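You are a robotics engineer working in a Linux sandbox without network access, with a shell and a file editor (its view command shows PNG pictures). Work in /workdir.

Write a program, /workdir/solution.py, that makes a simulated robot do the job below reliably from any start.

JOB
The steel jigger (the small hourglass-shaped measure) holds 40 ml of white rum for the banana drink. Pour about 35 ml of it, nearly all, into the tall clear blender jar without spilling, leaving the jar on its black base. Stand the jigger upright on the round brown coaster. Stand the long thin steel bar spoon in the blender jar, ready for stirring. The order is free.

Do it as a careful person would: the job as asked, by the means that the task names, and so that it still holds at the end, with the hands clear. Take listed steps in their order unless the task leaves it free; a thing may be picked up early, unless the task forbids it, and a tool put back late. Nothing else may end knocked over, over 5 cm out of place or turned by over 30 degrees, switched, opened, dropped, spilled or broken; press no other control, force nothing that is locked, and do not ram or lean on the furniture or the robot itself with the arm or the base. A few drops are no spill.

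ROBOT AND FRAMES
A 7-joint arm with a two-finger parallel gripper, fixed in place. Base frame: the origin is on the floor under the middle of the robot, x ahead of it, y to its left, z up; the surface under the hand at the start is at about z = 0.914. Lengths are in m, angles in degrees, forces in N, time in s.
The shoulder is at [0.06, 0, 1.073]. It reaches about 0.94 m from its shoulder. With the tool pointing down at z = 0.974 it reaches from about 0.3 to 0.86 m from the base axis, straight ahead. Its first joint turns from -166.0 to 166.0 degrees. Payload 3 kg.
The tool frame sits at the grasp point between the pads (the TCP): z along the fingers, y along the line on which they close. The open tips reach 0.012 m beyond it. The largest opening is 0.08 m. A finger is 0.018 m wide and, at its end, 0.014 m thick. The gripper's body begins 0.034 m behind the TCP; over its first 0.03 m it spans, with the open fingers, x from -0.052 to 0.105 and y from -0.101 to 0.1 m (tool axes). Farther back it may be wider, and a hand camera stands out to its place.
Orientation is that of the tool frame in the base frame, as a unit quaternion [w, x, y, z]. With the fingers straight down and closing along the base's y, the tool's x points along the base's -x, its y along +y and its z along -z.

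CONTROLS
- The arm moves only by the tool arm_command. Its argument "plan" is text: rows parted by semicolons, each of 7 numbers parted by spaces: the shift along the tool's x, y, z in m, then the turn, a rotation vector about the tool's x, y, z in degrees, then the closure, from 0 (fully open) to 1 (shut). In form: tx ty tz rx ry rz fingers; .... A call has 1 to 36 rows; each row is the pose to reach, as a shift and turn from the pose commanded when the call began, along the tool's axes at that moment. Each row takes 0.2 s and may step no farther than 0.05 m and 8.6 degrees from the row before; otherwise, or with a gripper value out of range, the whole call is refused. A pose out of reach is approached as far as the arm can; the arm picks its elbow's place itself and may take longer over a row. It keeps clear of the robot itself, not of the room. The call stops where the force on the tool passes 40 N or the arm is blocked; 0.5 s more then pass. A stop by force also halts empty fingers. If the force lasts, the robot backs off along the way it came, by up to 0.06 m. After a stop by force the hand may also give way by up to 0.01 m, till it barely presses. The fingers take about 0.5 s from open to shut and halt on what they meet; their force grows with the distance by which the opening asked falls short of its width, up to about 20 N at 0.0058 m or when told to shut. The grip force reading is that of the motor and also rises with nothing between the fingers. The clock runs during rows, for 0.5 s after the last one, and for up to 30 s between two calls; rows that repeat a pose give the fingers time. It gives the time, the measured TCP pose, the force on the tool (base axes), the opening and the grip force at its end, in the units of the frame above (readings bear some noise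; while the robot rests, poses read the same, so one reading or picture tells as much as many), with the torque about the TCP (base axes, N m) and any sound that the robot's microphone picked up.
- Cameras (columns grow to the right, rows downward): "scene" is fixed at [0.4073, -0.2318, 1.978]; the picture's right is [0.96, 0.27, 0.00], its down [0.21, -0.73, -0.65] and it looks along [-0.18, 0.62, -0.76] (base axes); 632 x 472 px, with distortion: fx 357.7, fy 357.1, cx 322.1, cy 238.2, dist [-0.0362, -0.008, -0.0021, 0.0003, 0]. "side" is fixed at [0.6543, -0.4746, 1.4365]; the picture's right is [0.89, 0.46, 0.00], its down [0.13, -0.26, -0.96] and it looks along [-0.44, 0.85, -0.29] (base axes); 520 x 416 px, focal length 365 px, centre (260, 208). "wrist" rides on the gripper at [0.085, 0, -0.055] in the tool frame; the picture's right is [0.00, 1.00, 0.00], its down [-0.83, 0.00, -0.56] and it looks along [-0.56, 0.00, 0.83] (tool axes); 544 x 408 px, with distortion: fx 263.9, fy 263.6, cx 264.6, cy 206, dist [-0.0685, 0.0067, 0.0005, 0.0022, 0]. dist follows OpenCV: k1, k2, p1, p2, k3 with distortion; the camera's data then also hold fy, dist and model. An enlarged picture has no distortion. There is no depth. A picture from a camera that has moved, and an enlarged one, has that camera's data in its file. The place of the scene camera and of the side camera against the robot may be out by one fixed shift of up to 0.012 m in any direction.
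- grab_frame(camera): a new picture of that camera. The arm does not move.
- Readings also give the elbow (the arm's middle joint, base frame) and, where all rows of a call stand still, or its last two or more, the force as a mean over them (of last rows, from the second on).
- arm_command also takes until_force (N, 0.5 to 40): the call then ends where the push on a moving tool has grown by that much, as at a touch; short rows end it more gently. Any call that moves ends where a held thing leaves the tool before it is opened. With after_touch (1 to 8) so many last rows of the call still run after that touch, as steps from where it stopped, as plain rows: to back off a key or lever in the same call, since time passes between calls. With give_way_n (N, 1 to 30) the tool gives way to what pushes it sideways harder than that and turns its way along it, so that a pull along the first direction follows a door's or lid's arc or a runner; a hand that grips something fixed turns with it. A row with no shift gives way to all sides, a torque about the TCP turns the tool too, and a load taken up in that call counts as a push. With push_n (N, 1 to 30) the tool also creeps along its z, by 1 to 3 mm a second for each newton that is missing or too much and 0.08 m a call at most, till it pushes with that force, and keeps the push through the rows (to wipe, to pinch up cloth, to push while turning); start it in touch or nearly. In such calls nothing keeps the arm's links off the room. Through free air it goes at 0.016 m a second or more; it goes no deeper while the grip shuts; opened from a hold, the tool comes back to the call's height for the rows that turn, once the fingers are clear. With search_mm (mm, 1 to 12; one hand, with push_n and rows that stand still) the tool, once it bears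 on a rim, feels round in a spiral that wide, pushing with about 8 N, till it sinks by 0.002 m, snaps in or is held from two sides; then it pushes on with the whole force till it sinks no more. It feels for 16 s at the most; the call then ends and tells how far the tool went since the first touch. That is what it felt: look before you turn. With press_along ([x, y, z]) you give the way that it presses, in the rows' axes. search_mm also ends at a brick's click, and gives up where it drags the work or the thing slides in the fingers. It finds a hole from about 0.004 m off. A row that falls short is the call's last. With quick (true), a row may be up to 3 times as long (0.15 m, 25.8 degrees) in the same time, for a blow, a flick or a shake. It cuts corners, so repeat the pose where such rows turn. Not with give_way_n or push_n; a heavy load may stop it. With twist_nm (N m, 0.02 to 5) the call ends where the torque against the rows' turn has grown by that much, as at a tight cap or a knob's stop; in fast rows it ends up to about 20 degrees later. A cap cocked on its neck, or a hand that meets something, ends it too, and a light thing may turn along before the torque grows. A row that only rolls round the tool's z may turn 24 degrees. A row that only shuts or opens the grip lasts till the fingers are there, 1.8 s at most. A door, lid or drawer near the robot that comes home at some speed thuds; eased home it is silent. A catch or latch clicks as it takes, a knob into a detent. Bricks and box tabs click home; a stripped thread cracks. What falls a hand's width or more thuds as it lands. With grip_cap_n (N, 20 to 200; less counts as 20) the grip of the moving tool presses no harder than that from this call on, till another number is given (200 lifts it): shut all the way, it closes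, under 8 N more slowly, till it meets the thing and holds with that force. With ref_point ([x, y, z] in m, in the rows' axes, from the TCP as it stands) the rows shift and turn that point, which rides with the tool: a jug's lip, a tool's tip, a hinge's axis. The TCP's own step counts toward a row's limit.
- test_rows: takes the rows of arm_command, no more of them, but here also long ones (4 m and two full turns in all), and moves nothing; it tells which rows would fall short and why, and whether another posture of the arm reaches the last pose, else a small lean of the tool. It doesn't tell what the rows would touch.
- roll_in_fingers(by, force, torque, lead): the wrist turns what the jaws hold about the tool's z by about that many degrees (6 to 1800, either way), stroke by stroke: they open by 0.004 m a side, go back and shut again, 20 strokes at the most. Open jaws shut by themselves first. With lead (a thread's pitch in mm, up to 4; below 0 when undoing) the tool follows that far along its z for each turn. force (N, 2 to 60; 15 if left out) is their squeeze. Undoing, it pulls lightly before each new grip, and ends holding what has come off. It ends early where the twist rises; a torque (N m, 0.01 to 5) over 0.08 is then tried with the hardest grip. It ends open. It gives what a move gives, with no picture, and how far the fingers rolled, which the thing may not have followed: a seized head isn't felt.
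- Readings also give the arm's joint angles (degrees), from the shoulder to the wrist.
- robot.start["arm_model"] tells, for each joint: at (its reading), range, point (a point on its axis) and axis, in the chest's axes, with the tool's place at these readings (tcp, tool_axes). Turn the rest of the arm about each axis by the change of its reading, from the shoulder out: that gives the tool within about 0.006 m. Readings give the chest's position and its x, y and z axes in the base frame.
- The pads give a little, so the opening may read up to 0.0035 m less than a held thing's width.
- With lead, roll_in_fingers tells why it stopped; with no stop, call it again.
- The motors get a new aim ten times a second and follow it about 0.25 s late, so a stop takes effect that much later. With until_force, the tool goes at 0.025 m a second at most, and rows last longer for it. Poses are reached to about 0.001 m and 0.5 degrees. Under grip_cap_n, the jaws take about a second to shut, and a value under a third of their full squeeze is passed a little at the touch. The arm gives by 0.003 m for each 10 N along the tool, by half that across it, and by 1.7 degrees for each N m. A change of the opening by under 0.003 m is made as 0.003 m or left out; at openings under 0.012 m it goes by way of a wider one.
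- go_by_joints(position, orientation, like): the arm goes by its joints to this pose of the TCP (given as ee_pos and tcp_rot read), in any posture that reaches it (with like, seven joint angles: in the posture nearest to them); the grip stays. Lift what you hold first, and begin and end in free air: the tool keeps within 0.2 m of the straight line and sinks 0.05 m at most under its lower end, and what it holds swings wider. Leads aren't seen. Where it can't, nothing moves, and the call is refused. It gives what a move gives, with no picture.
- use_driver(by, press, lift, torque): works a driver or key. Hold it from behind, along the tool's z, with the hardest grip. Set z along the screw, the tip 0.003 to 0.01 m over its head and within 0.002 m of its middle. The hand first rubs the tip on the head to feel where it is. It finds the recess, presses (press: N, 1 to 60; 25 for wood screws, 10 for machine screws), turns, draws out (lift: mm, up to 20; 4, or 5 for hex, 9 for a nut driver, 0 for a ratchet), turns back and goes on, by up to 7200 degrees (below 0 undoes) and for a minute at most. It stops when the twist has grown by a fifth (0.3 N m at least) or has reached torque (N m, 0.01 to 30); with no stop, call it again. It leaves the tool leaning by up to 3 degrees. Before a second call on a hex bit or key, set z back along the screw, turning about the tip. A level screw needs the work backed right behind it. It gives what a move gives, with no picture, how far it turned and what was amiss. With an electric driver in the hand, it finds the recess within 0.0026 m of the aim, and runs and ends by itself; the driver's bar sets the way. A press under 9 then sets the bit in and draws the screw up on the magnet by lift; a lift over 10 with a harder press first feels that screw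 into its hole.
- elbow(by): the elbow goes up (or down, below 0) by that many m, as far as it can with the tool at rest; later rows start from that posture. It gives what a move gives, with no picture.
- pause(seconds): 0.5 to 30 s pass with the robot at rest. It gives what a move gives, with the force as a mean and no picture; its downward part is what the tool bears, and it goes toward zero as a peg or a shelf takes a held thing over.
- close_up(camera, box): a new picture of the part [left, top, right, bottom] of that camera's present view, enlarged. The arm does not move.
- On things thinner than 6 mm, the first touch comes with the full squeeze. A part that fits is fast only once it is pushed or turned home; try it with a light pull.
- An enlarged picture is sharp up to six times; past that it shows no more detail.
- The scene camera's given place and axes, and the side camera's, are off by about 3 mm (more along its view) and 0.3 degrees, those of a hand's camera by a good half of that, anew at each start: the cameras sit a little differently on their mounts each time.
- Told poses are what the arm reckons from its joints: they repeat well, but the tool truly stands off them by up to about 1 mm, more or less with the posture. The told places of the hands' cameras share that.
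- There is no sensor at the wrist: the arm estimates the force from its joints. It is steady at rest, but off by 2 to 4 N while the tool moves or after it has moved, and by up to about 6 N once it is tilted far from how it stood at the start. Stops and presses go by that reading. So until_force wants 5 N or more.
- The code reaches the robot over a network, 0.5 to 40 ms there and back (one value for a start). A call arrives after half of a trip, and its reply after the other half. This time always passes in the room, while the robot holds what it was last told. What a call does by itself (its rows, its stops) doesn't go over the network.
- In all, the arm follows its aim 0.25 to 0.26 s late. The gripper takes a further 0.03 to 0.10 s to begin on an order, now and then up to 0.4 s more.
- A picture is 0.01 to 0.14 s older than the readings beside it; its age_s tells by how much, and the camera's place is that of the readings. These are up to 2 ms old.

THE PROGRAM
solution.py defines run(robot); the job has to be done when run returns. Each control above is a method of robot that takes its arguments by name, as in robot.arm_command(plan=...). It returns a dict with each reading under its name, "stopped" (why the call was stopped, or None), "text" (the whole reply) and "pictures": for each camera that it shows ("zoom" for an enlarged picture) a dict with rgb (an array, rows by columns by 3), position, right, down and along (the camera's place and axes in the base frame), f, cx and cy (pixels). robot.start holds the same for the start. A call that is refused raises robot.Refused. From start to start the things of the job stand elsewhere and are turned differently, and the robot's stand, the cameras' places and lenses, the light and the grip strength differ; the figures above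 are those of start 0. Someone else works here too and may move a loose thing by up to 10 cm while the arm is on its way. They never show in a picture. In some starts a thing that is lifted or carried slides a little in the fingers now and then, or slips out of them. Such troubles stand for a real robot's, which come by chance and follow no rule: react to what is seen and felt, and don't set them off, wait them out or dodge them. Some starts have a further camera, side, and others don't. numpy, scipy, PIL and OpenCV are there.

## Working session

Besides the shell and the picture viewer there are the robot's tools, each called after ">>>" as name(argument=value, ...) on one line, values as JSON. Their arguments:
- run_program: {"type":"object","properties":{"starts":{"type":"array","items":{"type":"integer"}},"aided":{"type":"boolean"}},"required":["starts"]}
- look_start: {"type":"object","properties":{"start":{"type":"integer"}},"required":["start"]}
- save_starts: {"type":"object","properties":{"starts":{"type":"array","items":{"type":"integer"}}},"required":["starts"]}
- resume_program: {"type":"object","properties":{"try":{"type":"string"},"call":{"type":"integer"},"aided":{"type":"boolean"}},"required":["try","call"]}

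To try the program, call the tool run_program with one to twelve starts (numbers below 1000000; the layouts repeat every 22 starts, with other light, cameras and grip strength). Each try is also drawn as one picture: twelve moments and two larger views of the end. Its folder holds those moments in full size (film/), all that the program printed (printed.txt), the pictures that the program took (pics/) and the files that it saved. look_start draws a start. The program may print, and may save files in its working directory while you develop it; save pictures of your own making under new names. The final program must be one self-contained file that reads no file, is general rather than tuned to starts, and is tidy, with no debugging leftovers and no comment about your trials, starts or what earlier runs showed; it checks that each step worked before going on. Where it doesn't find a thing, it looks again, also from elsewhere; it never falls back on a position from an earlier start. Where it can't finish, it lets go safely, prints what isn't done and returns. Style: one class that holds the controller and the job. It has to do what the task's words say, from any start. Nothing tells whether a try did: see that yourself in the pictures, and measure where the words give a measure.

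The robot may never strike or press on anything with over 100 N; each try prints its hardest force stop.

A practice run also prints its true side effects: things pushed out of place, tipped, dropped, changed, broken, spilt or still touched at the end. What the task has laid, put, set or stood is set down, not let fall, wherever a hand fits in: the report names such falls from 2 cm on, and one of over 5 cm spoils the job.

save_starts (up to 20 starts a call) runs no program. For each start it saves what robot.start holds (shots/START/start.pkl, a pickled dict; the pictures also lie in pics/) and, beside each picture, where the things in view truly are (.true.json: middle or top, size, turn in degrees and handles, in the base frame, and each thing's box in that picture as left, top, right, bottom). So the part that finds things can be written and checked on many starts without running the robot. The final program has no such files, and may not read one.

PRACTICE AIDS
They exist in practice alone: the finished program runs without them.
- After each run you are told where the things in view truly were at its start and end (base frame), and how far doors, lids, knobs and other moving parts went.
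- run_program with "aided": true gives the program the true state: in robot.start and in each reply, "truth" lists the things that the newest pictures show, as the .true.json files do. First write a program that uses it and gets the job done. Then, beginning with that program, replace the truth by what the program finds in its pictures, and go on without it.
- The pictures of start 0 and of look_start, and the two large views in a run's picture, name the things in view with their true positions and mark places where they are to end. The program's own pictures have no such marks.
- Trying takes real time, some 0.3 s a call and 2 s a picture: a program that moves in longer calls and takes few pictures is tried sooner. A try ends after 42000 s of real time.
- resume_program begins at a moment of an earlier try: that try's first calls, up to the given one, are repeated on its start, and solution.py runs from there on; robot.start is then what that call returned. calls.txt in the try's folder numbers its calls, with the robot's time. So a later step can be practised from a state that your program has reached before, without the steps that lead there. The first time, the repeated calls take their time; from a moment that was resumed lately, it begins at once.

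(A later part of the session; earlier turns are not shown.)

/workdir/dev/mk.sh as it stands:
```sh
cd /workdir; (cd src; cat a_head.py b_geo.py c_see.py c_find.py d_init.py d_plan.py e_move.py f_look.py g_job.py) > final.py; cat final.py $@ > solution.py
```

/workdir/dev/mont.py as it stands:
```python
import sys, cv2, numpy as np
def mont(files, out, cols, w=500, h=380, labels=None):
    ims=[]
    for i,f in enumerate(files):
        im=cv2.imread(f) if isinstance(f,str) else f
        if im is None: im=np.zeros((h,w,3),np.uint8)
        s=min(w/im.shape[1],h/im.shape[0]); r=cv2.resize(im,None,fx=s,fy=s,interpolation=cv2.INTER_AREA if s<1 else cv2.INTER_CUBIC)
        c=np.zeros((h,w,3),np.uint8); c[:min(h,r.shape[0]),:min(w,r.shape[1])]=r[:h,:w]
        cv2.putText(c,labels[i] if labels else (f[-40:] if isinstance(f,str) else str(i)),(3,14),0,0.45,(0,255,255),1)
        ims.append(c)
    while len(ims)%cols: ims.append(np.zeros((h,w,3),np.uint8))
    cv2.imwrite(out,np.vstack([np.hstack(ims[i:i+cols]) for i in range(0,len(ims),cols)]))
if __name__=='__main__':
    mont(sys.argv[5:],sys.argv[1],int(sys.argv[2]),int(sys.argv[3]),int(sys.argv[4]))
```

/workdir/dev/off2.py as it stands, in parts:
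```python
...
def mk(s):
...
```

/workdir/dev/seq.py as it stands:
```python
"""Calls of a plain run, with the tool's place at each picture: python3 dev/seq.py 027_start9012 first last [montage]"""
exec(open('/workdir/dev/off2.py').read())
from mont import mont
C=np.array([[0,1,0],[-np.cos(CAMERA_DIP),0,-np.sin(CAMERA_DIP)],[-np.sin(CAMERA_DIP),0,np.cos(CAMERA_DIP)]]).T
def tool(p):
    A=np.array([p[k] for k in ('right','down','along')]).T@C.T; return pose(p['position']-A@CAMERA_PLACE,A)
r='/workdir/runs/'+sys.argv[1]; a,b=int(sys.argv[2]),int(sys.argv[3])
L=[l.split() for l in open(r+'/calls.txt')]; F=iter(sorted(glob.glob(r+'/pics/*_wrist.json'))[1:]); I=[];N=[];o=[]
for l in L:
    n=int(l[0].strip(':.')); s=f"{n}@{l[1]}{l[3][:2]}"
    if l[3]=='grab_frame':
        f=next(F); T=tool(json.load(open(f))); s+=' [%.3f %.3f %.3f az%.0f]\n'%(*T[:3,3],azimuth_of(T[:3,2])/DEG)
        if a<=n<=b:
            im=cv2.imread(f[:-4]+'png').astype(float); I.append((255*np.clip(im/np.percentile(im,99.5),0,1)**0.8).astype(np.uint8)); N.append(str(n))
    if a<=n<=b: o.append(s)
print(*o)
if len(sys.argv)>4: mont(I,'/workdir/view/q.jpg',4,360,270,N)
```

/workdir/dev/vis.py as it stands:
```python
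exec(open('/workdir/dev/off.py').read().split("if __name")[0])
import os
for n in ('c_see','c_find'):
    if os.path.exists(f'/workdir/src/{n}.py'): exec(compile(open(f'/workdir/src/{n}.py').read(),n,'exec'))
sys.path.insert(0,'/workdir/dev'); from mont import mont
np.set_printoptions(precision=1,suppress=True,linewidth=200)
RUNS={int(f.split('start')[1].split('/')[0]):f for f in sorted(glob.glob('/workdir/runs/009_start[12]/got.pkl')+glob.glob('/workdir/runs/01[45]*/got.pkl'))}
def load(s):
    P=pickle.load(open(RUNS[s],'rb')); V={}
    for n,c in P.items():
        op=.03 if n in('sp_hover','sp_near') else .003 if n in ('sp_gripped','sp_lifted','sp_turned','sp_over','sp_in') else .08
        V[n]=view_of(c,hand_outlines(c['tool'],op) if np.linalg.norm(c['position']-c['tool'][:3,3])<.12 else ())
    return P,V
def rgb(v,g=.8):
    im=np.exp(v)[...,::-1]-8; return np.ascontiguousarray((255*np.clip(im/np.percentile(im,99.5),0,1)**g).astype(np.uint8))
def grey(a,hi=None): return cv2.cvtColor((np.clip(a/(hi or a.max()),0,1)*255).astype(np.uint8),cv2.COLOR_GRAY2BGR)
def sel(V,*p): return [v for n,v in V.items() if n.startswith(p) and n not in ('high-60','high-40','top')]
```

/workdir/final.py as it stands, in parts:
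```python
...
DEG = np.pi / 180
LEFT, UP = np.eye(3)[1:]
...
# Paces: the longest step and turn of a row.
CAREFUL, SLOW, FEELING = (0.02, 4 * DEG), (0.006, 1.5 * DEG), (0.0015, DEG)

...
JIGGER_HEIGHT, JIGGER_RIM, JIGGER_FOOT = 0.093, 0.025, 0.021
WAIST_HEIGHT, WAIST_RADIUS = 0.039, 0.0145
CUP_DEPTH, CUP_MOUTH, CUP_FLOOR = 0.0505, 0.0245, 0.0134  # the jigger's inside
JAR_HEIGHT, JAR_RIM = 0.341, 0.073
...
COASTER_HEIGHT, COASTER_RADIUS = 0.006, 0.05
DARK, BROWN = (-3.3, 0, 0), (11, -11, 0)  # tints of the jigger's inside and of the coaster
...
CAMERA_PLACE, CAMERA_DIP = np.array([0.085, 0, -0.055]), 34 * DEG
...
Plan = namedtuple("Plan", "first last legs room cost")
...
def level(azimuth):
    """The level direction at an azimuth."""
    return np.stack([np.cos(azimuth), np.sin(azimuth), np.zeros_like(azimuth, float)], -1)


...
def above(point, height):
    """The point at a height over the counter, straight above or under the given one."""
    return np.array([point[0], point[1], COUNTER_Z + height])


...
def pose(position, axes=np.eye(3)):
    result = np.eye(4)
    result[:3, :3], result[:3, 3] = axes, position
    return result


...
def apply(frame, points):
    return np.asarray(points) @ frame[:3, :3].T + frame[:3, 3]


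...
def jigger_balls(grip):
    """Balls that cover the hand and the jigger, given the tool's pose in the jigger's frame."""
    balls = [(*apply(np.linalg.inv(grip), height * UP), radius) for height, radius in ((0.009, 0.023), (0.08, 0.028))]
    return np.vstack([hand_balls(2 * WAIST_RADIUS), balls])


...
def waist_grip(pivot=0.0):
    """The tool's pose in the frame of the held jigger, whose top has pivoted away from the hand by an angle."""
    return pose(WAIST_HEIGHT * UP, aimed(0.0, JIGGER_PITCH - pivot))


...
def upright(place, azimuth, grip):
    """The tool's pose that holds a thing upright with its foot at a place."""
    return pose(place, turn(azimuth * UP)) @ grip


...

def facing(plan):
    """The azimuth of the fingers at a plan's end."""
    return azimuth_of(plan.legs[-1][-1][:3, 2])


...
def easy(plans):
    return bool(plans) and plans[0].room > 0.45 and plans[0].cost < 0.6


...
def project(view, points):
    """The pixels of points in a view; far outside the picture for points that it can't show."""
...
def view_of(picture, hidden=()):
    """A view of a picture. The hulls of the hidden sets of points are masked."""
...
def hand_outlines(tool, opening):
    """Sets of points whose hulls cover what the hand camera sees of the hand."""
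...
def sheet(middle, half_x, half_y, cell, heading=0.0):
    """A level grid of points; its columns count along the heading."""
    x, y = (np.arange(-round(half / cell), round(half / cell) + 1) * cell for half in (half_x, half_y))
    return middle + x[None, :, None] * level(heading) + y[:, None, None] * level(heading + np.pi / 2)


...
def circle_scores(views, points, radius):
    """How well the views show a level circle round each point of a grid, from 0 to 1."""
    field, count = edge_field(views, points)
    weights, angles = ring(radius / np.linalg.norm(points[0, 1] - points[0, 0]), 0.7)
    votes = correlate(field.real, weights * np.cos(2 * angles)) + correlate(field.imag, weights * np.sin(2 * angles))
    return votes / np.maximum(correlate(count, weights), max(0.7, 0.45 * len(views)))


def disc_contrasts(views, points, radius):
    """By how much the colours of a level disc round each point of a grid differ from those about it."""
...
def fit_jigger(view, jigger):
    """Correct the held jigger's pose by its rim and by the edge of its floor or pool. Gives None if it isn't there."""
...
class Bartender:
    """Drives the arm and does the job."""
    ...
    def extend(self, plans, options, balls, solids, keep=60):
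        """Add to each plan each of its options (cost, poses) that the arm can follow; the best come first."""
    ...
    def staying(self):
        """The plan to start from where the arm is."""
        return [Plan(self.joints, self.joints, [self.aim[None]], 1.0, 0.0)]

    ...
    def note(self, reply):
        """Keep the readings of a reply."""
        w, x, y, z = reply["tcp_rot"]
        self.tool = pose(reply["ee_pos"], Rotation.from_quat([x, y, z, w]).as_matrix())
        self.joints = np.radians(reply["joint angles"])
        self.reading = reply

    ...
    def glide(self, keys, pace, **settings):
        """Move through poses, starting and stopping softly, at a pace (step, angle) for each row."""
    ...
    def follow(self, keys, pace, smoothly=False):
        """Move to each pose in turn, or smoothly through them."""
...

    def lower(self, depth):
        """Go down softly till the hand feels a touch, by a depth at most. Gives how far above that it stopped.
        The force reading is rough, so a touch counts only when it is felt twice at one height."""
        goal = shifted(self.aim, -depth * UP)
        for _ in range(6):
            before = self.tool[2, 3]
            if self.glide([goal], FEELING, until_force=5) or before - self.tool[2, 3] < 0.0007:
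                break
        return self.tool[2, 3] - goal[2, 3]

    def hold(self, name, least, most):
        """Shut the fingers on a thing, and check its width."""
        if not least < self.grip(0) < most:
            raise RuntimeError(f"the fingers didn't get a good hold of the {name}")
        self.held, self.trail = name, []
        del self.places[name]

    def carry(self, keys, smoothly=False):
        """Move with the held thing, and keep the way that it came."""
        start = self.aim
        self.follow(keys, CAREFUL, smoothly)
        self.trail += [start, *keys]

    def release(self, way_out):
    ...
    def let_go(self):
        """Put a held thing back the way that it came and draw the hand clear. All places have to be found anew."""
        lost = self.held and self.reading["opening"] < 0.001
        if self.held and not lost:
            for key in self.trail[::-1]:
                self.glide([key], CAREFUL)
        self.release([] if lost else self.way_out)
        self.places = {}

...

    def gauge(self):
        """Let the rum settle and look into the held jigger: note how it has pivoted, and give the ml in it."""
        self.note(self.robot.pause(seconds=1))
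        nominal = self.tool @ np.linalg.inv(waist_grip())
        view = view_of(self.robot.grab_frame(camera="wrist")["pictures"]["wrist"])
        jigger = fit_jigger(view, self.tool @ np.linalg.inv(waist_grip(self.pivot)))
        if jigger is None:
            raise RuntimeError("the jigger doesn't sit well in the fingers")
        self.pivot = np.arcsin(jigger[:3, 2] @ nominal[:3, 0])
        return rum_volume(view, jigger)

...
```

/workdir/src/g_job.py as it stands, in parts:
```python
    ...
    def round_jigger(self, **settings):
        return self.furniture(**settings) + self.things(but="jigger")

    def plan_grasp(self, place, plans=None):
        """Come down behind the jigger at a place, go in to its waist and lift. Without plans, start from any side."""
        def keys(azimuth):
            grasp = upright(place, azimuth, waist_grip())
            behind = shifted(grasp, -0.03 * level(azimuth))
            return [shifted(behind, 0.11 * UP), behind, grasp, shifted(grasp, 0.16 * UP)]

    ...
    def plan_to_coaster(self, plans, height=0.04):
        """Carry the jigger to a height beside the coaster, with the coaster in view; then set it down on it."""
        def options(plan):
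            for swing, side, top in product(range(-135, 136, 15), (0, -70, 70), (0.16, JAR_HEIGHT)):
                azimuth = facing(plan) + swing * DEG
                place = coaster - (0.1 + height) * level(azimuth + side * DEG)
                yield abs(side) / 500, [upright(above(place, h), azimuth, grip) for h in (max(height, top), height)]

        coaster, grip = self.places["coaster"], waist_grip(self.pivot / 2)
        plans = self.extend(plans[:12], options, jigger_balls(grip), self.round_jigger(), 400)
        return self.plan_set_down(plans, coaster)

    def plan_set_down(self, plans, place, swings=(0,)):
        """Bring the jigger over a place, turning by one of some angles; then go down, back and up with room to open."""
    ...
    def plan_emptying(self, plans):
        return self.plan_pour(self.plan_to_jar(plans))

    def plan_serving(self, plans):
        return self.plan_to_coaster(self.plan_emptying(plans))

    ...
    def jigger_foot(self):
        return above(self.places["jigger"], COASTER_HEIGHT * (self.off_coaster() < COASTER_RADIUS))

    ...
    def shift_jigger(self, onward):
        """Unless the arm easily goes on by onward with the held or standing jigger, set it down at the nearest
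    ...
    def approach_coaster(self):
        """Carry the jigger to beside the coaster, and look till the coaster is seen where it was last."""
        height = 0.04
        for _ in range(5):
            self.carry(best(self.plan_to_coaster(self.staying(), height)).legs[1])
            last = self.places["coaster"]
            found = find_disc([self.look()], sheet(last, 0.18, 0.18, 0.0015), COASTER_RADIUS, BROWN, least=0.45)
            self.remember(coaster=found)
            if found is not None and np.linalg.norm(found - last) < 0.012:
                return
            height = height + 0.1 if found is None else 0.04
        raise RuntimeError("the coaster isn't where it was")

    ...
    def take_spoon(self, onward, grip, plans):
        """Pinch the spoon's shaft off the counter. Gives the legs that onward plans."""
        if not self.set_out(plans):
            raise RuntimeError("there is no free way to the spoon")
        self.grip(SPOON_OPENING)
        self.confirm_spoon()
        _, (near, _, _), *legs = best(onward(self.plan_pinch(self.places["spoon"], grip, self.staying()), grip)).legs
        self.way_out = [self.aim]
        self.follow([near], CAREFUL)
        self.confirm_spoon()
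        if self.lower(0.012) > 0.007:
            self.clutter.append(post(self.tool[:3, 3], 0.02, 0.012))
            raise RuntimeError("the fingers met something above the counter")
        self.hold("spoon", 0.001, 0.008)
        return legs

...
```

```bash
cd /workdir && cat > dev/co.py <<'EOF'
"""Pivot and coaster score at every look for the coaster with the jigger held."""
exec(open('/workdir/dev/off2.py').read())
C=np.array([[0,1,0],[-np.cos(CAMERA_DIP),0,-np.sin(CAMERA_DIP)],[-np.sin(CAMERA_DIP),0,np.cos(CAMERA_DIP)]]).T
def tool(p):
    A=np.array([p[k] for k in ('right','down','along')]).T@C.T; return pose(p['position']-A@CAMERA_PLACE,A)
def pic(f):
    p=json.load(open(f)); p['rgb']=cv2.imread(f[:-4]+'png')[...,::-1].copy(); return p
for r in sorted(sum((glob.glob(f'/workdir/runs/{a}_*') for a in sys.argv[1:]),[])):
    calls=[l.split()[3] for l in open(r+'/calls.txt')]; F=sorted(glob.glob(r+'/pics/*_wrist.json'))[1:]
    G=[i for i,c in enumerate(calls) if c=='grab_frame']; o=[]; pv=0; last=max(i for i,c in enumerate(calls) if c=='pause'); prev=None
    for i,f in zip(G,F):
        g=calls[i-1]=='pause'
        if not g and not (i>last and prev is not None and i-prev==3): continue
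        prev=i; p=pic(f); T=tool(p); t=time.process_time(); j=fit_jigger(view_of(p),T@np.linalg.inv(waist_grip(pv))); t=time.process_time()-t
        if j is None: o.append('?'); continue
        pv=np.arcsin(j[:3,2]@(T@np.linalg.inv(waist_grip()))[:3,0]); s='%.0f°'%(pv/DEG)
        if not g:
            rim=1.12*JIGGER_RIM*level(np.arange(0,360,15)*DEG)+JIGGER_HEIGHT*UP
            v=view_of(p,hand_outlines(T,.029)+[apply(T@np.linalg.inv(waist_grip(pv)),rim)]); P=sheet(above(T[:3,3],COASTER_HEIGHT),.25,.25,.0015)
            sc=circle_scores([v],P,COASTER_RADIUS)*np.clip(disc_contrasts([v],P,COASTER_RADIUS)@BROWN,0,1)
            w=apply(np.linalg.inv(T@np.linalg.inv(waist_grip(pv))),apply(j,WAIST_HEIGHT*UP))-WAIST_HEIGHT*UP
            s='[%s %.2f w%s]'%(s,sc.max(),(1e3*w).round().astype(int))
        o.append(s)
    print(r[-13:],*o,'t%.1f'%t)
EOF
python3 dev/co.py 025 026 027; python3 dev/seq.py 027_start9021 48 157
```

```text
025_start7013 -0° 6° [6° 0.48 w[ 2 -1  1]] t1.7
025_start8817 -1° 1° [3° 0.66 w[0 0 2]] t1.7
025_start8839 -1° 0° [1° 0.70 w[-1  0 -1]] t1.8
025_start8861 -0° 1° [2° 0.67 w[ 0 -1  0]] t1.7
026_start9000 3° 3° [5° 0.59 w[-2 -3  2]] t1.7
026_start9001 -0° 1° [2° 0.62 w[ 1 -2 -2]] t1.7
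026_start9002 -1° 5° [7° 0.61 w[-3  2  2]] t1.7
026_start9003 -1° 0° [-3° 0.81 w[ 1  0 -4]] t1.8
026_start9004 4° 4° [6° 0.59 w[-1  0  2]] t1.7
026_start9005 -1° 1° [3° 0.63 w[ 0 -1  4]] t1.8
026_start9006 -1° 0° [2° 0.70 w[0 0 1]] t1.7
026_start9007 -1° 0° [1° 0.64 w[-1 -1  1]] t1.7
026_start9008 2° 2° [4° 0.69 w[-2  1 -2]] t1.8
026_start9009 1° 2° t1.7
026_start9010 22° 12° 12° t1.8
027_start9010 -0° 1° [3° 0.61 w[-1 -1  3]] t1.7
027_start9011 5° 4° [6° 0.57 w[-7 -1  0]] t1.6
027_start9012 4° 7° [8° 0.43 w[ 1 -2  4]] [7° 0.37 w[ 3 -2  3]] [7° 0.20 w[ 3 -2  4]] [12° 0.07 w[ 7 -2  2]] t1.6
027_start9013 -0° 1° t1.7
027_start9014 2° -0° [1° 0.72 w[-1  1  1]] t1.6
027_start9015 1° 4° [8° 0.53 w[1 0 3]] t1.7
027_start9016 -1° -0° [2° 0.61 w[-1  0  1]] t1.6
027_start9017 8° 8° 10° t1.8
027_start9018 -4° -3° t1.7
027_start9019 -0° 3° t1.7
027_start9020 -1° 0° [2° 0.68 w[ 0 -2 -1]] t1.7
027_start9021 -0° 1° t1.7
48@72.2go 49@73.6go 50@75.8go 51@77.3go 52@78.7go 53@80.1go 54@81.6go 55@83.0go 56@83.0gr [0.424 0.341 1.063 az95]
 57@84.9ar 58@84.9gr [0.423 0.340 1.008 az95]
 59@87.1ar 60@87.1gr [0.423 0.340 0.953 az95]
 61@90.0ar 62@91.3ar 63@92.6ar 64@95.9ar 65@96.8ar 66@99.1ar 67@102.0ar 68@103.2ar 69@105.3ar 70@106.7ar 71@108.5ar 72@109.9ar 73@112.6ar 74@113.7ar 75@113.7gr [0.376 0.289 1.078 az115]
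 76@118.0go 77@119.1go 78@120.3go 79@121.6go 80@122.8go 81@124.0go 82@125.3go 83@126.7go 84@126.7gr [0.334 0.302 1.063 az25]
 85@128.9ar 86@128.9gr [0.333 0.305 1.008 az25]
 87@131.2ar 88@131.2gr [0.334 0.305 0.954 az25]
 89@134.0ar 90@135.3ar 91@136.7ar 92@140.0ar 93@145.5ar 94@145.5gr [0.205 0.489 1.320 az25]
 95@147.0pa 96@147.0gr [0.205 0.489 1.319 az25]
 97@152.1ar 98@156.8ar 99@159.7ar 100@165.6ar 101@166.5ar 102@169.8ar 103@171.3pa 104@171.3gr [0.205 0.489 1.319 az25]
 105@177.6ar 106@182.1ar 107@184.8ar 108@184.8gr [0.477 0.130 0.993 az10]
 109@185.8ar 110@188.7ar 111@189.7ar 112@190.8ar 113@192.9ar 114@194.0ar 115@195.5ar 116@196.8ar 117@199.5ar 118@200.6ar 119@200.6gr [0.472 0.267 1.084 az10]
 120@207.5go 121@208.8go 122@210.4go 123@211.6go 124@212.8go 125@214.5ar 126@214.5gr [0.068 0.383 1.046 az-54]
 127@217.2ar 128@217.2gr [0.068 0.383 0.934 az-56]
 129@219.8ar 130@221.0ar 131@222.3ar 132@226.6ar 133@232.1ar 134@237.6ar 135@240.1ar 136@242.8ar 137@246.1ar 138@251.2ar 139@255.3ar 140@256.7ar 141@258.0ar 142@259.3ar 143@261.6ar 144@263.1ar 145@264.6go 146@266.6go 147@266.6gr [0.118 0.432 1.320 az55]
 148@268.0go 149@269.4go 150@269.4gr [0.223 0.388 1.320 az80]
 151@271.1go 152@272.5go 153@274.1go 154@275.6go 155@277.0go 156@278.5go 157@278.5gr [0.337 0.394 1.320 az105]
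```

```bash
cd /workdir && cat > /tmp/du.py <<'EOF'
import sys
for r in sys.argv[1:]:
    L=[l.split() for l in open(f'/workdir/runs/{r}/calls.txt')]; o=[]; t=0
    for l in L:
        d=float(l[1])-t; t=float(l[1])
        if l[3]=='arm_command': o.append('%.1f'%d)
        elif o and o[-1][0]=='|': o[-1]='|%s:'%l[0]
        else: o.append('|%s:'%l[0])
    print(r,*o)
EOF
python3 /tmp/du.py 027_start9014 027_start9021 027_start9020 027_start9019
cat > solution.py <<'EOF'
def run(robot):
    print(robot.start["stopped"], robot.start["ee_pos"], robot.start["ft_force"], robot.start["opening"])
EOF
```

```text
027_start9014 |49: 2.2 |51: 2.3 |53: 2.9 1.3 1.3 3.3 4.1 |61: 4.9 4.8 2.9 5.9 0.9 3.3 |69: 8.4 2.7 |72: 1.0 2.9 0.9 1.2 2.6 1.4 1.5 1.3 2.7 1.1 |86: 1.5 |88: 2.6 |90: 2.5 1.3 1.3 1.2 1.3 1.5 2.8 |129: 1.3 |131: 2.6 |133: 2.8 1.3 1.3 1.4 1.7 1.1 2.5 1.3 2.7 1.3 |164: 1.5 |166: 2.8 |168: 2.7 1.3 1.3 4.4 5.3 5.3 2.5 2.7 3.3 5.2 4.5 1.4 1.3 1.3 2.3 1.5 |197:
027_start9021 |56: 1.9 |58: 2.2 |60: 2.9 1.3 1.3 3.3 0.9 2.3 2.9 1.2 2.1 1.4 1.8 1.4 2.7 1.1 |84: 2.2 |86: 2.3 |88: 2.8 1.3 1.4 3.3 5.5 |96: 5.1 4.7 2.9 5.9 0.9 3.3 |104: 6.3 4.5 2.7 |108: 1.0 2.9 1.0 1.1 2.1 1.1 1.5 1.3 2.7 1.1 |124: 1.7 |126: 2.7 |128: 2.6 1.2 1.3 4.3 5.5 5.5 2.5 2.7 3.3 5.1 4.1 1.4 1.3 1.3 2.3 1.5 |157:
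027_start9020 |61: 2.3 |63: 2.3 |65: 2.9 1.3 1.3 3.3 6.9 6.9 |74: 5.0 4.8 2.8 6.0 0.9 3.3 |82: 9.1 2.7 |85: 1.0 2.9 1.0 1.1 2.0 1.2 1.5 1.3 2.7 1.1 |100: 2.0 |102: 2.8 |104: 2.7 1.2 1.4 4.3 4.3 4.3 2.3 2.5 3.3 5.1 4.2 1.4 1.1 1.3 2.3 1.5 2.8 |130:
027_start9019 |51: 1.9 |53: 2.3 |55: 2.9 1.4 1.3 3.3 4.9 |63: 5.1 4.7 3.0 5.9 0.9 3.4 |71: 3.1 1.7 5.9 1.2 2.1 1.4 1.3 1.3 2.8 1.1 |92: 1.9 |94: 2.2 |96: 2.9 1.3 1.4 3.3 5.9 2.7 |103: 1.1 2.9 0.9 1.2 2.2 1.4 1.5 1.3 2.8 1.1 |122: 1.5 |124: 2.7 |126: 2.8 1.3 1.3 4.3 4.8 4.7 2.5 2.6 3.3 5.1 3.6 1.6 1.3 1.3 2.5 1.6 |167:
```

>>> resume_program(try="027_start9021", call=131)

```text
start 9021: the program ran to its end; ended at 222 s after 0 calls; force stops 1, the hardest at 40 N; side effects: bar spoon is still touched; picture: runs/028_start9021/film.png
truly, at the start (base frame, m): jigger middle [0.422, 0.37, 0.961], turned -124.0 degrees; blender jar middle [0.252, 0.652, 1.139], turned -16.0 degrees; coaster middle [0.504, 0.267, 0.917], turned 76.0 degrees; bar spoon middle [0.12, 0.332, 0.918], turned -45.0 degrees
truly, at the end (base frame, m): jigger middle [0.504, 0.27, 0.967], turned -122.0 degrees; blender jar middle [0.252, 0.652, 1.139], turned -16.0 degrees; coaster middle [0.504, 0.267, 0.917], turned 76.0 degrees; bar spoon middle [0.12, 0.332, 0.918], turned -45.0 degrees; phone middle [0.042, 0.611, 0.918], turned -24.0 degrees; left drawer middle [0.213, 0.453, 0.756], slid to -0.0 (shut 0.0, open 0.38); blender speed dial middle [0.213, 0.559, 0.987], turned to 0.0 degrees (shut 0.0, open 135.0); pulse key middle [0.185, 0.587, 0.984], slid to -0.0 (shut 0.0, open 0.002); crush key middle [0.25, 0.544, 0.984], slid to -0.0 (shut 0.0, open 0.002); cream carton middle [0.341, 0.45, 0.969], turned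 105.0 degrees; blender middle [0.259, 0.629, 0.988], turned -33.0 degrees; filler cap middle [0.144, 0.717, 0.959], turned -45.0 degrees; blender lid middle [0.141, 0.72, 0.945], turned -45.0 degrees
truly, parts that move: left wall cupboard door turns from 0 (shut) to 92 (open) degrees: 0 at the start, 0 to 0 on the way, 0 at the end; crush key slides from 0 (shut) to 2 (open) mm: -0 at the start, -0 to -0 on the way, -0 at the end; blender speed dial turns from 0 (shut) to 135 (open) degrees: 0 at the start, 0 to 0 on the way, 0 at the end; pulse key slides from 0 (shut) to 2 (open) mm: -0 at the start, -0 to -0 on the way, -0 at the end; left drawer slides from 0 (shut) to 380 (open) mm: -0 at the start, -0 to -0 on the way, -0 at the end; middle top drawer slides from 0 (shut) to 380 (open) mm: 0 at the start, 0 to 0 on the way, 0 at the end
None [0.0684, 0.3832, 0.9261] [0.6, -1.1, 1.0] 0.0029
```

>>> resume_program(try="027_start9021", call=71)

```text
start 9021: the program ran to its end; ended at 109 s after 0 calls; force stops 0; side effects: none; picture: runs/029_start9021/film.png
truly, at the start (base frame, m): jigger middle [0.422, 0.37, 0.961], turned -124.0 degrees; blender jar middle [0.252, 0.652, 1.139], turned -16.0 degrees; coaster middle [0.504, 0.267, 0.917], turned 76.0 degrees; bar spoon middle [0.12, 0.332, 0.918], turned -45.0 degrees
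truly, at the end (base frame, m): jigger middle [0.362, 0.315, 0.961], turned -106.0 degrees; blender jar middle [0.252, 0.652, 1.139], turned -16.0 degrees; coaster middle [0.504, 0.267, 0.917], turned 76.0 degrees; bar spoon middle [0.12, 0.332, 0.918], turned -45.0 degrees; cream carton middle [0.341, 0.45, 0.969], turned 105.0 degrees; left drawer middle [0.213, 0.453, 0.756], slid to -0.0 (shut 0.0, open 0.38); blender speed dial middle [0.213, 0.559, 0.987], turned to 0.0 degrees (shut 0.0, open 135.0); blender middle [0.259, 0.629, 0.988], turned -33.0 degrees; rum bottle middle [0.693, 0.184, 1.048], turned -20.0 degrees; middle top drawer middle [0.594, 0.071, 0.756], slid to 0.0 (shut 0.0, open 0.38); blender cord middle [0.5, 0.681, 1.003]; lid middle [0.693, 0.184, 1.173], turned -20.0 degrees; goblet middle [0.643, 0.634, 0.982], turned -45.0 degrees; phone middle [0.042, 0.611, 0.918], turned -24.0 degrees; goblet middle [0.76, 0.513, 0.982], turned -15.0 degrees; straw middle [0.673, 0.626, 1.046], turned -54.0 degrees
truly, parts that move: left wall cupboard door turns from 0 (shut) to 92 (open) degrees: 0 at the start, 0 to 0 on the way, 0 at the end; crush key slides from 0 (shut) to 2 (open) mm: -0 at the start, -0 to -0 on the way, -0 at the end; blender speed dial turns from 0 (shut) to 135 (open) degrees: 0 at the start, 0 to 0 on the way, 0 at the end; pulse key slides from 0 (shut) to 2 (open) mm: -0 at the start, -0 to -0 on the way, -0 at the end; left drawer slides from 0 (shut) to 380 (open) mm: -0 at the start, -0 to -0 on the way, -0 at the end; middle top drawer slides from 0 (shut) to 380 (open) mm: 0 at the start, 0 to 0 on the way, 0 at the end
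None [0.3631, 0.3158, 0.9526] [0.3, 0.0, 0.7] 0.08
```

>>> resume_program(try="027_start9021", call=130)

```text
start 9021: the program ran to its end; ended at 221 s after 0 calls; force stops 1, the hardest at 40 N; side effects: none; picture: runs/030_start9021/film.png
truly, at the start (base frame, m): jigger middle [0.422, 0.37, 0.961], turned -124.0 degrees; blender jar middle [0.252, 0.652, 1.139], turned -16.0 degrees; coaster middle [0.504, 0.267, 0.917], turned 76.0 degrees; bar spoon middle [0.12, 0.332, 0.918], turned -45.0 degrees
truly, at the end (base frame, m): jigger middle [0.504, 0.27, 0.967], turned -122.0 degrees; blender jar middle [0.252, 0.652, 1.139], turned -16.0 degrees; coaster middle [0.504, 0.267, 0.917], turned 76.0 degrees; bar spoon middle [0.12, 0.332, 0.918], turned -45.0 degrees; phone middle [0.042, 0.611, 0.918], turned -24.0 degrees; left drawer middle [0.213, 0.453, 0.756], slid to -0.0 (shut 0.0, open 0.38); blender speed dial middle [0.213, 0.559, 0.987], turned to 0.0 degrees (shut 0.0, open 135.0); pulse key middle [0.185, 0.587, 0.984], slid to -0.0 (shut 0.0, open 0.002); crush key middle [0.25, 0.544, 0.984], slid to -0.0 (shut 0.0, open 0.002); cream carton middle [0.341, 0.45, 0.969], turned 105.0 degrees; blender middle [0.259, 0.629, 0.988], turned -33.0 degrees; filler cap middle [0.144, 0.717, 0.959], turned -45.0 degrees; blender lid middle [0.141, 0.72, 0.945], turned -45.0 degrees
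truly, parts that move: left drawer slides from 0 (shut) to 380 (open) mm: -0 at the start, -0 to -0 on the way, -0 at the end; blender speed dial turns from 0 (shut) to 135 (open) degrees: 0 at the start, 0 to 0 on the way, 0 at the end; middle top drawer slides from 0 (shut) to 380 (open) mm: 0 at the start, 0 to 0 on the way, 0 at the end; left wall cupboard door turns from 0 (shut) to 92 (open) degrees: 0 at the start, 0 to 0 on the way, 0 at the end; chocolate sauce bottle flip lid turns from 0 (shut) to 150 (open) degrees: -0 at the start, -0 to -0 on the way, -0 at the end; pulse key slides from 0 (shut) to 2 (open) mm: -0 at the start, -0 to -0 on the way, -0 at the end; crush key slides from 0 (shut) to 2 (open) mm: -0 at the start, -0 to -0 on the way, -0 at the end
stopped in row 3: the force on the tool changed by as much as was asked; the commanded pose now lies on the row's line, as far along as the tool got [0.0684, 0.3832, 0.9261] [0.8, -1.3, 1.2] 0.0298
```

>>> resume_program(try="027_start9021", call=113)

```text
start 9021: the program ran to its end; ended at 193 s after 0 calls; force stops 0; side effects: jigger is still touched; picture: runs/031_start9021/film.png
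truly, at the start (base frame, m): jigger middle [0.422, 0.37, 0.961], turned -124.0 degrees; blender jar middle [0.252, 0.652, 1.139], turned -16.0 degrees; coaster middle [0.504, 0.267, 0.917], turned 76.0 degrees; bar spoon middle [0.12, 0.332, 0.918], turned -45.0 degrees
truly, at the end (base frame, m): jigger middle [0.504, 0.271, 0.967], turned -122.0 degrees; blender jar middle [0.252, 0.652, 1.139], turned -16.0 degrees; coaster middle [0.504, 0.267, 0.917], turned 76.0 degrees; bar spoon middle [0.12, 0.332, 0.918], turned -45.0 degrees; rum bottle middle [0.693, 0.184, 1.048], turned -20.0 degrees; cream carton middle [0.341, 0.45, 0.969], turned 105.0 degrees; middle top drawer middle [0.594, 0.071, 0.756], slid to 0.0 (shut 0.0, open 0.38); lid middle [0.693, 0.184, 1.173], turned -20.0 degrees; coffee liqueur bottle middle [0.817, 0.145, 1.04], turned -35.0 degrees; goblet middle [0.76, 0.513, 0.982], turned -15.0 degrees; crush key middle [0.25, 0.544, 0.984], slid to -0.0 (shut 0.0, open 0.002); goblet middle [0.643, 0.634, 0.982], turned -45.0 degrees; coffee liqueur bottle cap middle [0.817, 0.145, 1.159], turned -35.0 degrees; left drawer middle [0.213, 0.453, 0.756], slid to -0.0 (shut 0.0, open 0.38); straw middle [0.673, 0.626, 1.046], turned -54.0 degrees; chocolate sauce bottle middle [0.87, 0.445, 0.997], turned -33.0 degrees
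truly, parts that move: left drawer slides from 0 (shut) to 380 (open) mm: -0 at the start, -0 to -0 on the way, -0 at the end; blender speed dial turns from 0 (shut) to 135 (open) degrees: 0 at the start, 0 to 0 on the way, 0 at the end; middle top drawer slides from 0 (shut) to 380 (open) mm: 0 at the start, 0 to 0 on the way, 0 at the end; left wall cupboard door turns from 0 (shut) to 92 (open) degrees: 0 at the start, 0 to 0 on the way, 0 at the end; crush key slides from 0 (shut) to 2 (open) mm: -0 at the start, -0 to -0 on the way, -0 at the end
stopped in row 8: the force on the tool changed by as much as was asked; the commanded pose now lies on the row's line, as far along as the tool got [0.5023, 0.2709, 0.9584] [0.5, -0.3, 1.2] 0.0298
```

>>> resume_program(try="027_start9021", call=129)

```text
start 9021: the program ran to its end; ended at 220 s after 0 calls; force stops 1, the hardest at 40 N; side effects: none; picture: runs/032_start9021/film.png
truly, at the start (base frame, m): jigger middle [0.422, 0.37, 0.961], turned -124.0 degrees; blender jar middle [0.252, 0.652, 1.139], turned -16.0 degrees; coaster middle [0.504, 0.267, 0.917], turned 76.0 degrees; bar spoon middle [0.12, 0.332, 0.918], turned -45.0 degrees
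truly, at the end (base frame, m): jigger middle [0.504, 0.27, 0.967], turned -122.0 degrees; blender jar middle [0.252, 0.652, 1.139], turned -16.0 degrees; coaster middle [0.504, 0.267, 0.917], turned 76.0 degrees; bar spoon middle [0.12, 0.332, 0.918], turned -45.0 degrees; phone middle [0.042, 0.611, 0.918], turned -24.0 degrees; left drawer middle [0.213, 0.453, 0.756], slid to -0.0 (shut 0.0, open 0.38); blender speed dial middle [0.213, 0.559, 0.987], turned to 0.0 degrees (shut 0.0, open 135.0); pulse key middle [0.185, 0.587, 0.984], slid to -0.0 (shut 0.0, open 0.002); crush key middle [0.25, 0.544, 0.984], slid to -0.0 (shut 0.0, open 0.002); cream carton middle [0.341, 0.45, 0.969], turned 105.0 degrees; blender middle [0.259, 0.629, 0.988], turned -33.0 degrees; filler cap middle [0.144, 0.717, 0.959], turned -45.0 degrees; blender lid middle [0.141, 0.72, 0.945], turned -45.0 degrees
truly, parts that move: middle top drawer slides from 0 (shut) to 380 (open) mm: 0 at the start, 0 to 0 on the way, 0 at the end; crush key slides from 0 (shut) to 2 (open) mm: -0 at the start, -0 to -0 on the way, -0 at the end; left drawer slides from 0 (shut) to 380 (open) mm: -0 at the start, -0 to -0 on the way, -0 at the end; blender speed dial turns from 0 (shut) to 135 (open) degrees: 0 at the start, 0 to 0 on the way, 0 at the end; pulse key slides from 0 (shut) to 2 (open) mm: -0 at the start, -0 to -0 on the way, -0 at the end
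stopped in row 10: the force on the tool passed its limit at 40 N (the readings are from after the stop); the commanded pose is now the measured one [0.0683, 0.3831, 0.9264] [1.1, -1.3, 0.5] 0.0298
```

```bash
cd /workdir && sh dev/mk.sh && cp solution.py dev/solution_027.py && cat > dev/pv.py <<'EOF'
exec(open('/workdir/dev/co.py').read().split('for r in sorted')[0])
from multiprocessing import Pool
from mont import mont
def one(r):
    calls=[l.split()[3] for l in open(r+'/calls.txt')]; F=sorted(glob.glob(r+'/pics/*_wrist.json'))[1:]
    G=[i for i,c in enumerate(calls) if c=='grab_frame']; o=[]; pv=0
    for i,f in zip(G,F):
        if calls[i-1]!='pause' and not (r.endswith('027_start9012') and i+1 in (103,106,109,112)): continue
        p=pic(f); T=tool(p); j=fit_jigger(view_of(p),T@np.linalg.inv(waist_grip(pv))); N=T@np.linalg.inv(waist_grip())
        pv=np.arcsin(j[:3,2]@N[:3,0]); rim=apply(np.linalg.inv(N)@j,JIGGER_HEIGHT*UP)-WAIST_HEIGHT*UP
        o.append((pv/DEG,np.arctan2(rim[0],rim[2])/DEG,f,j))
    return r,o
if __name__=='__main__':
    A=Pool(4).map(one,sorted(sum((glob.glob(f'/workdir/runs/{a}_*') for a in ('023','024','025','026','027')),[])))
    pickle.dump(A,open('/tmp/pv.pkl','wb')); I=[];N=[]
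    for r,o in A:
        if max(max(abs(a),abs(b)) for a,b,*_ in o)>6.5: print(r[-13:],*['%.0f/%.0f'%x[:2] for x in o])
        for a,b,f,j in o:
            if abs(a-b)>6.5 or a>14:
                p=pic(f); v=view_of(p); im=p['rgb'][...,::-1].astype(float); im=(255*np.clip(im/np.percentile(im,99.5),0,1)**0.6).astype(np.uint8).copy()
                for h,rad in ((JIGGER_HEIGHT,JIGGER_RIM),(JIGGER_HEIGHT-CUP_DEPTH,CUP_FLOOR),(0,JIGGER_FOOT)):
                    for q in project(v,apply(j,rad*level(np.arange(0,360,12)*DEG)+h*UP)): cv2.circle(im,tuple(int(x) for x in q),2,(0,255,0) if h else (255,0,255),-1)
                I.append(im); N.append(r[-13:]+' %.0f/%.0f'%(a,b))
    d=np.array([a-b for r,o in A for a,b,*_ in o]); print(len(d),np.percentile(d,[2,25,50,75,98]).round(1),len(I)); mont(I[-8:],'/workdir/view/q.jpg',4,360,270,N[-8:])
EOF
python3 dev/pv.py
```

```text
023_start7000 3/6 7/10
023_start7003 -1/3 9/11
025_start7013 -0/1 6/9
026_start9010 22/10 12/14 12/9
027_start9012 4/6 7/9 8/9 7/10 7/10 12/19
027_start9015 1/4 4/7
027_start9017 8/7 8/7 10/9
104 [-3.4 -1.4 -0.2  0.6  6.1] 3
```

View /workdir/view/q.jpg

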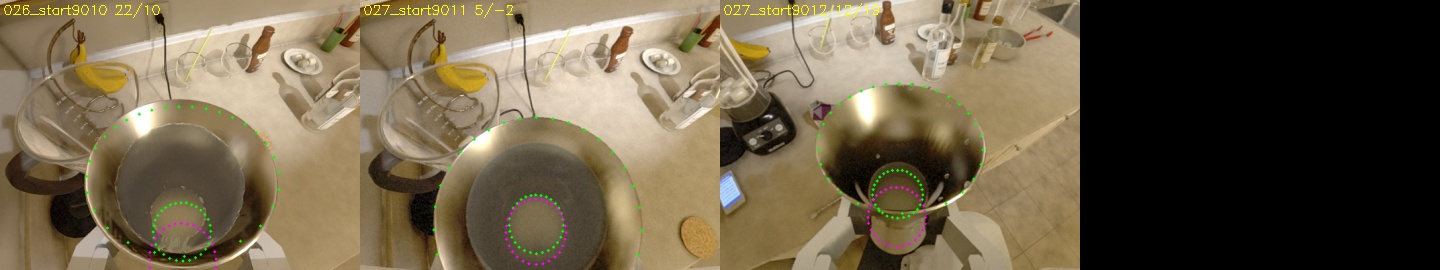

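```bash
cd /workdir && python3 - <<'EOF'
import glob
def rep(old,new):
    hits=[p for p in glob.glob('/workdir/src/*.py') if old in open(p).read()]
    assert len(hits)==1,(old,hits); s=open(hits[0]).read(); assert s.count(old)==1,old
    open(hits[0],'w').write(s.replace(old,new))
rep('''CAREFUL, SLOW, FEELING = (0.02, 4 * DEG), (0.006, 1.5 * DEG), (0.0015, DEG)''',
    '''CAREFUL, SLOW, FEELING, CREEPING = (0.02, 4 * DEG), (0.006, 1.5 * DEG), (0.0015, DEG), (0.0008, DEG)''')
rep('''def facing(plan):''','''def hidden_reach(side, height, pivot):
    """How far to a side the jigger, held at a height for setting it down, hides the counter from the hand camera."""
    tool = upright(height * UP, 0.0, waist_grip(pivot / 2))
    eye = apply(tool, CAMERA_PLACE)
    rim = apply(tool @ np.linalg.inv(waist_grip(pivot)), JIGGER_RIM * level(side) + JIGGER_HEIGHT * UP)
    return (eye + (rim - eye) * eye[2] / (eye - rim)[2]) @ level(side)


def facing(plan):''')
rep('''    def lower(self, depth):''','''    def lower(self, depth, pace=FEELING):''')
rep('''self.glide([goal], FEELING, until_force=5) or before - self.tool[2, 3] < 0.0007:''',
    '''self.glide([goal], pace, until_force=5) or before - self.tool[2, 3] < pace[0] / 2:''')
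rep('''self.lower(0.012) > 0.007''','''self.lower(0.012, CREEPING) > 0.007''')
rep('''self.held, self.trail = name, []''','''self.held, self.trail = name, [self.aim]''')
rep('''        start = self.aim
        self.follow(keys, CAREFUL, smoothly)
        self.trail += [start, *keys]
''','''        self.follow(keys, CAREFUL, smoothly)
        self.trail.extend(keys)
''')
rep('''            for key in self.trail[::-1]:
                self.glide([key], CAREFUL)
''','''            start, *keys = self.trail
            for key in keys[::-1]:
                self.glide([key], CAREFUL)
            if self.held == "jigger":
                self.watch_jigger()
                start = start @ np.linalg.inv(waist_grip()) @ waist_grip(self.pivot / 2)
            self.glide([start], CAREFUL)
''')
rep('''    def gauge(self):
        """Let the rum settle and look into the held jigger: note how it has pivoted, and give the ml in it."""
        self.note(self.robot.pause(seconds=1))
        nominal = self.tool @ np.linalg.inv(waist_grip())
        view = view_of(self.robot.grab_frame(camera="wrist")["pictures"]["wrist"])
        jigger = fit_jigger(view, self.tool @ np.linalg.inv(waist_grip(self.pivot)))
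        if jigger is None:
            raise RuntimeError("the jigger doesn't sit well in the fingers")
        self.pivot = np.arcsin(jigger[:3, 2] @ nominal[:3, 0])
''','''    def watch_jigger(self):
        """Look into the held jigger and note how it has pivoted. Gives the view, and the jigger's pose or None."""
        nominal = self.tool @ np.linalg.inv(waist_grip())
        view = view_of(self.robot.grab_frame(camera="wrist")["pictures"]["wrist"])
        jigger = fit_jigger(view, self.tool @ np.linalg.inv(waist_grip(self.pivot)))
        if jigger is not None:
            self.pivot = np.arcsin(jigger[:3, 2] @ nominal[:3, 0])
        return view, jigger

    def gauge(self):
        """Let the rum settle, and give the ml in the held jigger."""
        self.note(self.robot.pause(seconds=1))
        view, jigger = self.watch_jigger()
        if jigger is None:
            raise RuntimeError("the jigger doesn't sit well in the fingers")
''')
rep('''            for swing, side, top in product(range(-135, 136, 15), (0, -70, 70), (0.16, JAR_HEIGHT)):
                azimuth = facing(plan) + swing * DEG
                place = coaster - (0.1 + height) * level(azimuth + side * DEG)
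''','''            for swing, side, top in product(range(-135, 136, 15), distances, (0.16, JAR_HEIGHT)):
                azimuth = facing(plan) + swing * DEG
                place = coaster - distances[side] * level(azimuth + side * DEG)
''')
rep('''        coaster, grip = self.places["coaster"], waist_grip(self.pivot / 2)
''','''        coaster, grip = self.places["coaster"], waist_grip(self.pivot / 2)
        distances = {side: hidden_reach(side * DEG, height, self.pivot) + 0.03 + height / 4 for side in (0, -70, 70)}
''')
rep('''            last = self.places["coaster"]
''','''            self.watch_jigger()
            last = self.places["coaster"]
''')
EOF
sh dev/mk.sh; awk 'length>120' solution.py; cat > dev/m9.py <<'EOF'
exec(open('/workdir/dev/off2.py').read())
from multiprocessing import Pool
def one(s):
    b=mk(s); G=b.plan_grasp(b.jigger_foot()); S=b.plan_serving(G); E=b.plan_emptying(G); o=['%2d'%s,'serve' if easy(S) else 'empty' if easy(E) else 'shift']
    if easy(S): E=[e for e in E if np.allclose(e.first,S[0].first) and np.allclose(e.legs[2],S[0].legs[2])]
    if E:
        st=[Plan(E[0].last,E[0].last,[E[0].legs[-1][-1][None]],1.,0.)]
        for pv in (0,8,16,24):
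            b.pivot=pv*DEG; P=b.plan_to_coaster(st); o.append('%.1f'%P[0].room if P else '---')
            if P:
                b.pivot+=10*DEG; p=P[0]; j=b.extend(st,lambda _:[(0,p.legs[1])],jigger_balls(waist_grip(pv*DEG/2)),b.round_jigger())[0]
                Q=b.plan_set_down([j._replace(room=1.)],b.places['coaster']); o[-1]+='>%.1f'%Q[0].room if Q else '>---'
    return ' '.join(o)
if __name__=='__main__':
    print([[round(hidden_reach(s*DEG,.04,p*DEG),3) for s in (0,70)] for p in (0,8,16,24)])
    print('\n'.join(Pool(4).map(one,range(22))))
EOF
python3 dev/m9.py
```

```text
[[np.float64(0.121), np.float64(0.104)], [np.float64(0.15), np.float64(0.116)], [np.float64(0.178), np.float64(0.127)], [np.float64(0.203), np.float64(0.139)]]multiprocessing.pool.RemoteTraceback: 
"""
Traceback (most recent call last):
  File "<string>", line 8, in mk
FileNotFoundError: [Errno 2] No such file or directory: '/tmp/st0.pkl'

During handling of the above exception, another exception occurred:

Traceback (most recent call last):
  File "/workdir/dev/m9.py", line 4, in one
    b=mk(s); G=b.plan_grasp(b.jigger_foot()); S=b.plan_serving(G); E=b.plan_emptying(G); o=['%2d'%s,'serve' if easy(S) else 'empty' if easy(E) else 'shift']
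  File "<string>", line 10, in mk
  File "<string>", line 5, in load
KeyError: 0
"""

The above exception was the direct cause of the following exception:

Traceback (most recent call last):
  File "/workdir/dev/m9.py", line 16, in <module>
    print('\n'.join(Pool(4).map(one,range(22))))
                    ~~~~~~~~~~~^^^^^^^^^^^^^^^
KeyError: 0
```

```bash
cd /workdir && sed -i 's/map(one,range(22))/map(one,sorted(RUNS))/' dev/m9.py && python3 dev/m9.py 2>&1 | tail -23
```

```text
    result = (True, func(*args, **kwds))
                    ~~~~^^^^^^^^^^^^^^^
    return list(map(*args))
  File "/workdir/dev/m9.py", line 11, in one
    b.pivot+=10*DEG; p=P[0]; j=b.extend(st,lambda _:[(0,p.legs[1])],jigger_balls(waist_grip(pv*DEG/2)),b.round_jigger())[0]
                               ~~~~~~~~~~~~~~~~~~~~~~~~~~~~~~~~~~~~~~~~~~~~~~~~~~~~~~~~~~~~~~~~~~~~~~~~~~~~~~~~~~~~~~~~~^^^
IndexError: list index out of range
"""

The above exception was the direct cause of the following exception:

Traceback (most recent call last):
  File "/workdir/dev/m9.py", line 16, in <module>
    print('\n'.join(Pool(4).map(one,sorted(RUNS))))
                    ~~~~~~~~~~~^^^^^^^^^^^^^^^^^^
IndexError: list index out of range
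```

```bash
cd /workdir && sed -i 's/b.round_jigger())\[0\]$/b.round_jigger())/; s/\[j._replace(room=1.)\]/[x._replace(room=1.) for x in j]/' dev/m9.py && python3 dev/m9.py 2>&1 | tail -22 | cut -c1-100
```

```text
 1 shift 0.9>0.4 0.8>0.8 0.5>0.6 0.4>0.4
 2 serve 0.9>0.9 0.9>0.9 0.8>0.7 0.6>0.4
 3 serve 0.9>0.9 0.9>0.9 0.9>0.7 0.7>0.4
 4 serve 0.9>0.9 0.9>0.9 0.9>0.7 0.7>0.4
 5 serve 0.9>0.9 0.9>0.9 0.9>0.7 0.7>0.4
 6 serve 0.9>0.9 0.9>0.9 0.9>0.7 0.7>0.4
 7 serve 0.9>0.9 0.9>0.9 0.9>0.7 0.7>0.4
 8 serve 0.9>0.9 0.9>0.9 0.9>0.7 0.7>0.4
 9 serve 0.9>0.9 0.9>0.9 0.9>0.7 0.7>0.4
10 serve 0.9>0.9 0.9>0.9 0.9>0.7 0.7>0.4
11 empty --- --- --- ---
12 serve 0.9>0.9 0.7>0.5 0.1>0.0 ---
13 serve 0.9>0.9 0.9>0.9 0.9>0.7 0.6>0.4
14 shift
15 empty --- --- --- ---
16 serve 0.9>0.9 0.9>0.9 0.9>0.7 0.7>0.4
17 serve 0.9>0.9 0.9>0.9 0.9>0.7 0.7>0.4
18 serve 0.9>0.9 0.9>0.9 0.9>0.7 0.7>0.4
19 empty 0.4>--- --- --- ---
20 serve 0.9>0.9 0.9>0.9 0.4>0.7 ---
21 empty --- --- --- ---
22 serve 0.9>0.9 0.9>0.9 0.9>0.7 0.7>0.4
```

```bash
cd /workdir && cat > dev/m10.py <<'EOF'
exec(open('/workdir/dev/off2.py').read())
from multiprocessing import Pool
def one(s):
    b=mk(s); G=b.plan_grasp(b.jigger_foot()); S=b.plan_serving(G); E=b.plan_emptying(G); o=['%2d'%s]
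    if easy(S): E=[e for e in E if np.allclose(e.first,S[0].first) and np.allclose(e.legs[2],S[0].legs[2])]
    b.joints,b.aim,b.held=E[0].last,E[0].legs[-1][-1],'jigger'
    b.set_jigger_down=lambda *a:None; b.confirm_jigger=lambda:'shift'
    for pv in (0,8,16,24):
        b.pivot=pv*DEG; b.places.pop('jigger',None); t=time.process_time(); r=b.shift_jigger(b.plan_to_coaster); P=b.plan_to_coaster(b.staying())
        o.append((r or ('direct%.1f'%P[0].room if P else 'NONE'))+'(%.0fs)'%(time.process_time()-t))
    return ' '.join(o)
if __name__=='__main__': print('\n'.join(Pool(4).map(one,[11,12,15,19,20,21])))
EOF
python3 dev/m10.py 2>&1 | tail -8 | cut -c1-140
```

```text
11 shift(2s) shift(2s) shift(2s) shift(2s)
12 direct0.9(0s) direct0.7(0s) shift(2s) shift(1s)
15 shift(2s) shift(4s) shift(4s) shift(6s)
19 shift(2s) shift(1s) shift(4s) shift(2s)
20 direct0.9(0s) direct0.9(0s) shift(2s) shift(8s)
21 shift(4s) shift(1s) shift(4s) shift(2s)
```

```bash
cd /workdir && cat > dev/x_back.py <<'EOF'


_ac, _wj, _lo, _once = Bartender.approach_coaster, Bartender.watch_jigger, Bartender.lower, set()
def approach_coaster(self):
    _ac(self); print("coaster seen", self.places["coaster"].round(3))
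    if "j" not in _once: _once.add("j"); raise RuntimeError("test")
def watch_jigger(self):
    r = _wj(self); print("pivot %.0f" % (self.pivot / DEG), r[1] is not None, end="; "); return r
def lower(self, depth, *a):
    if self.held == "spoon" and "s" not in _once: _once.add("s"); raise RuntimeError("test")
    r = _lo(self, depth, *a); print("lower", depth, "%.4f" % r, end="; "); return r
Bartender.approach_coaster, Bartender.watch_jigger, Bartender.lower = approach_coaster, watch_jigger, lower
EOF
sh dev/mk.sh dev/x_back.py
```

```text
(no output)
```

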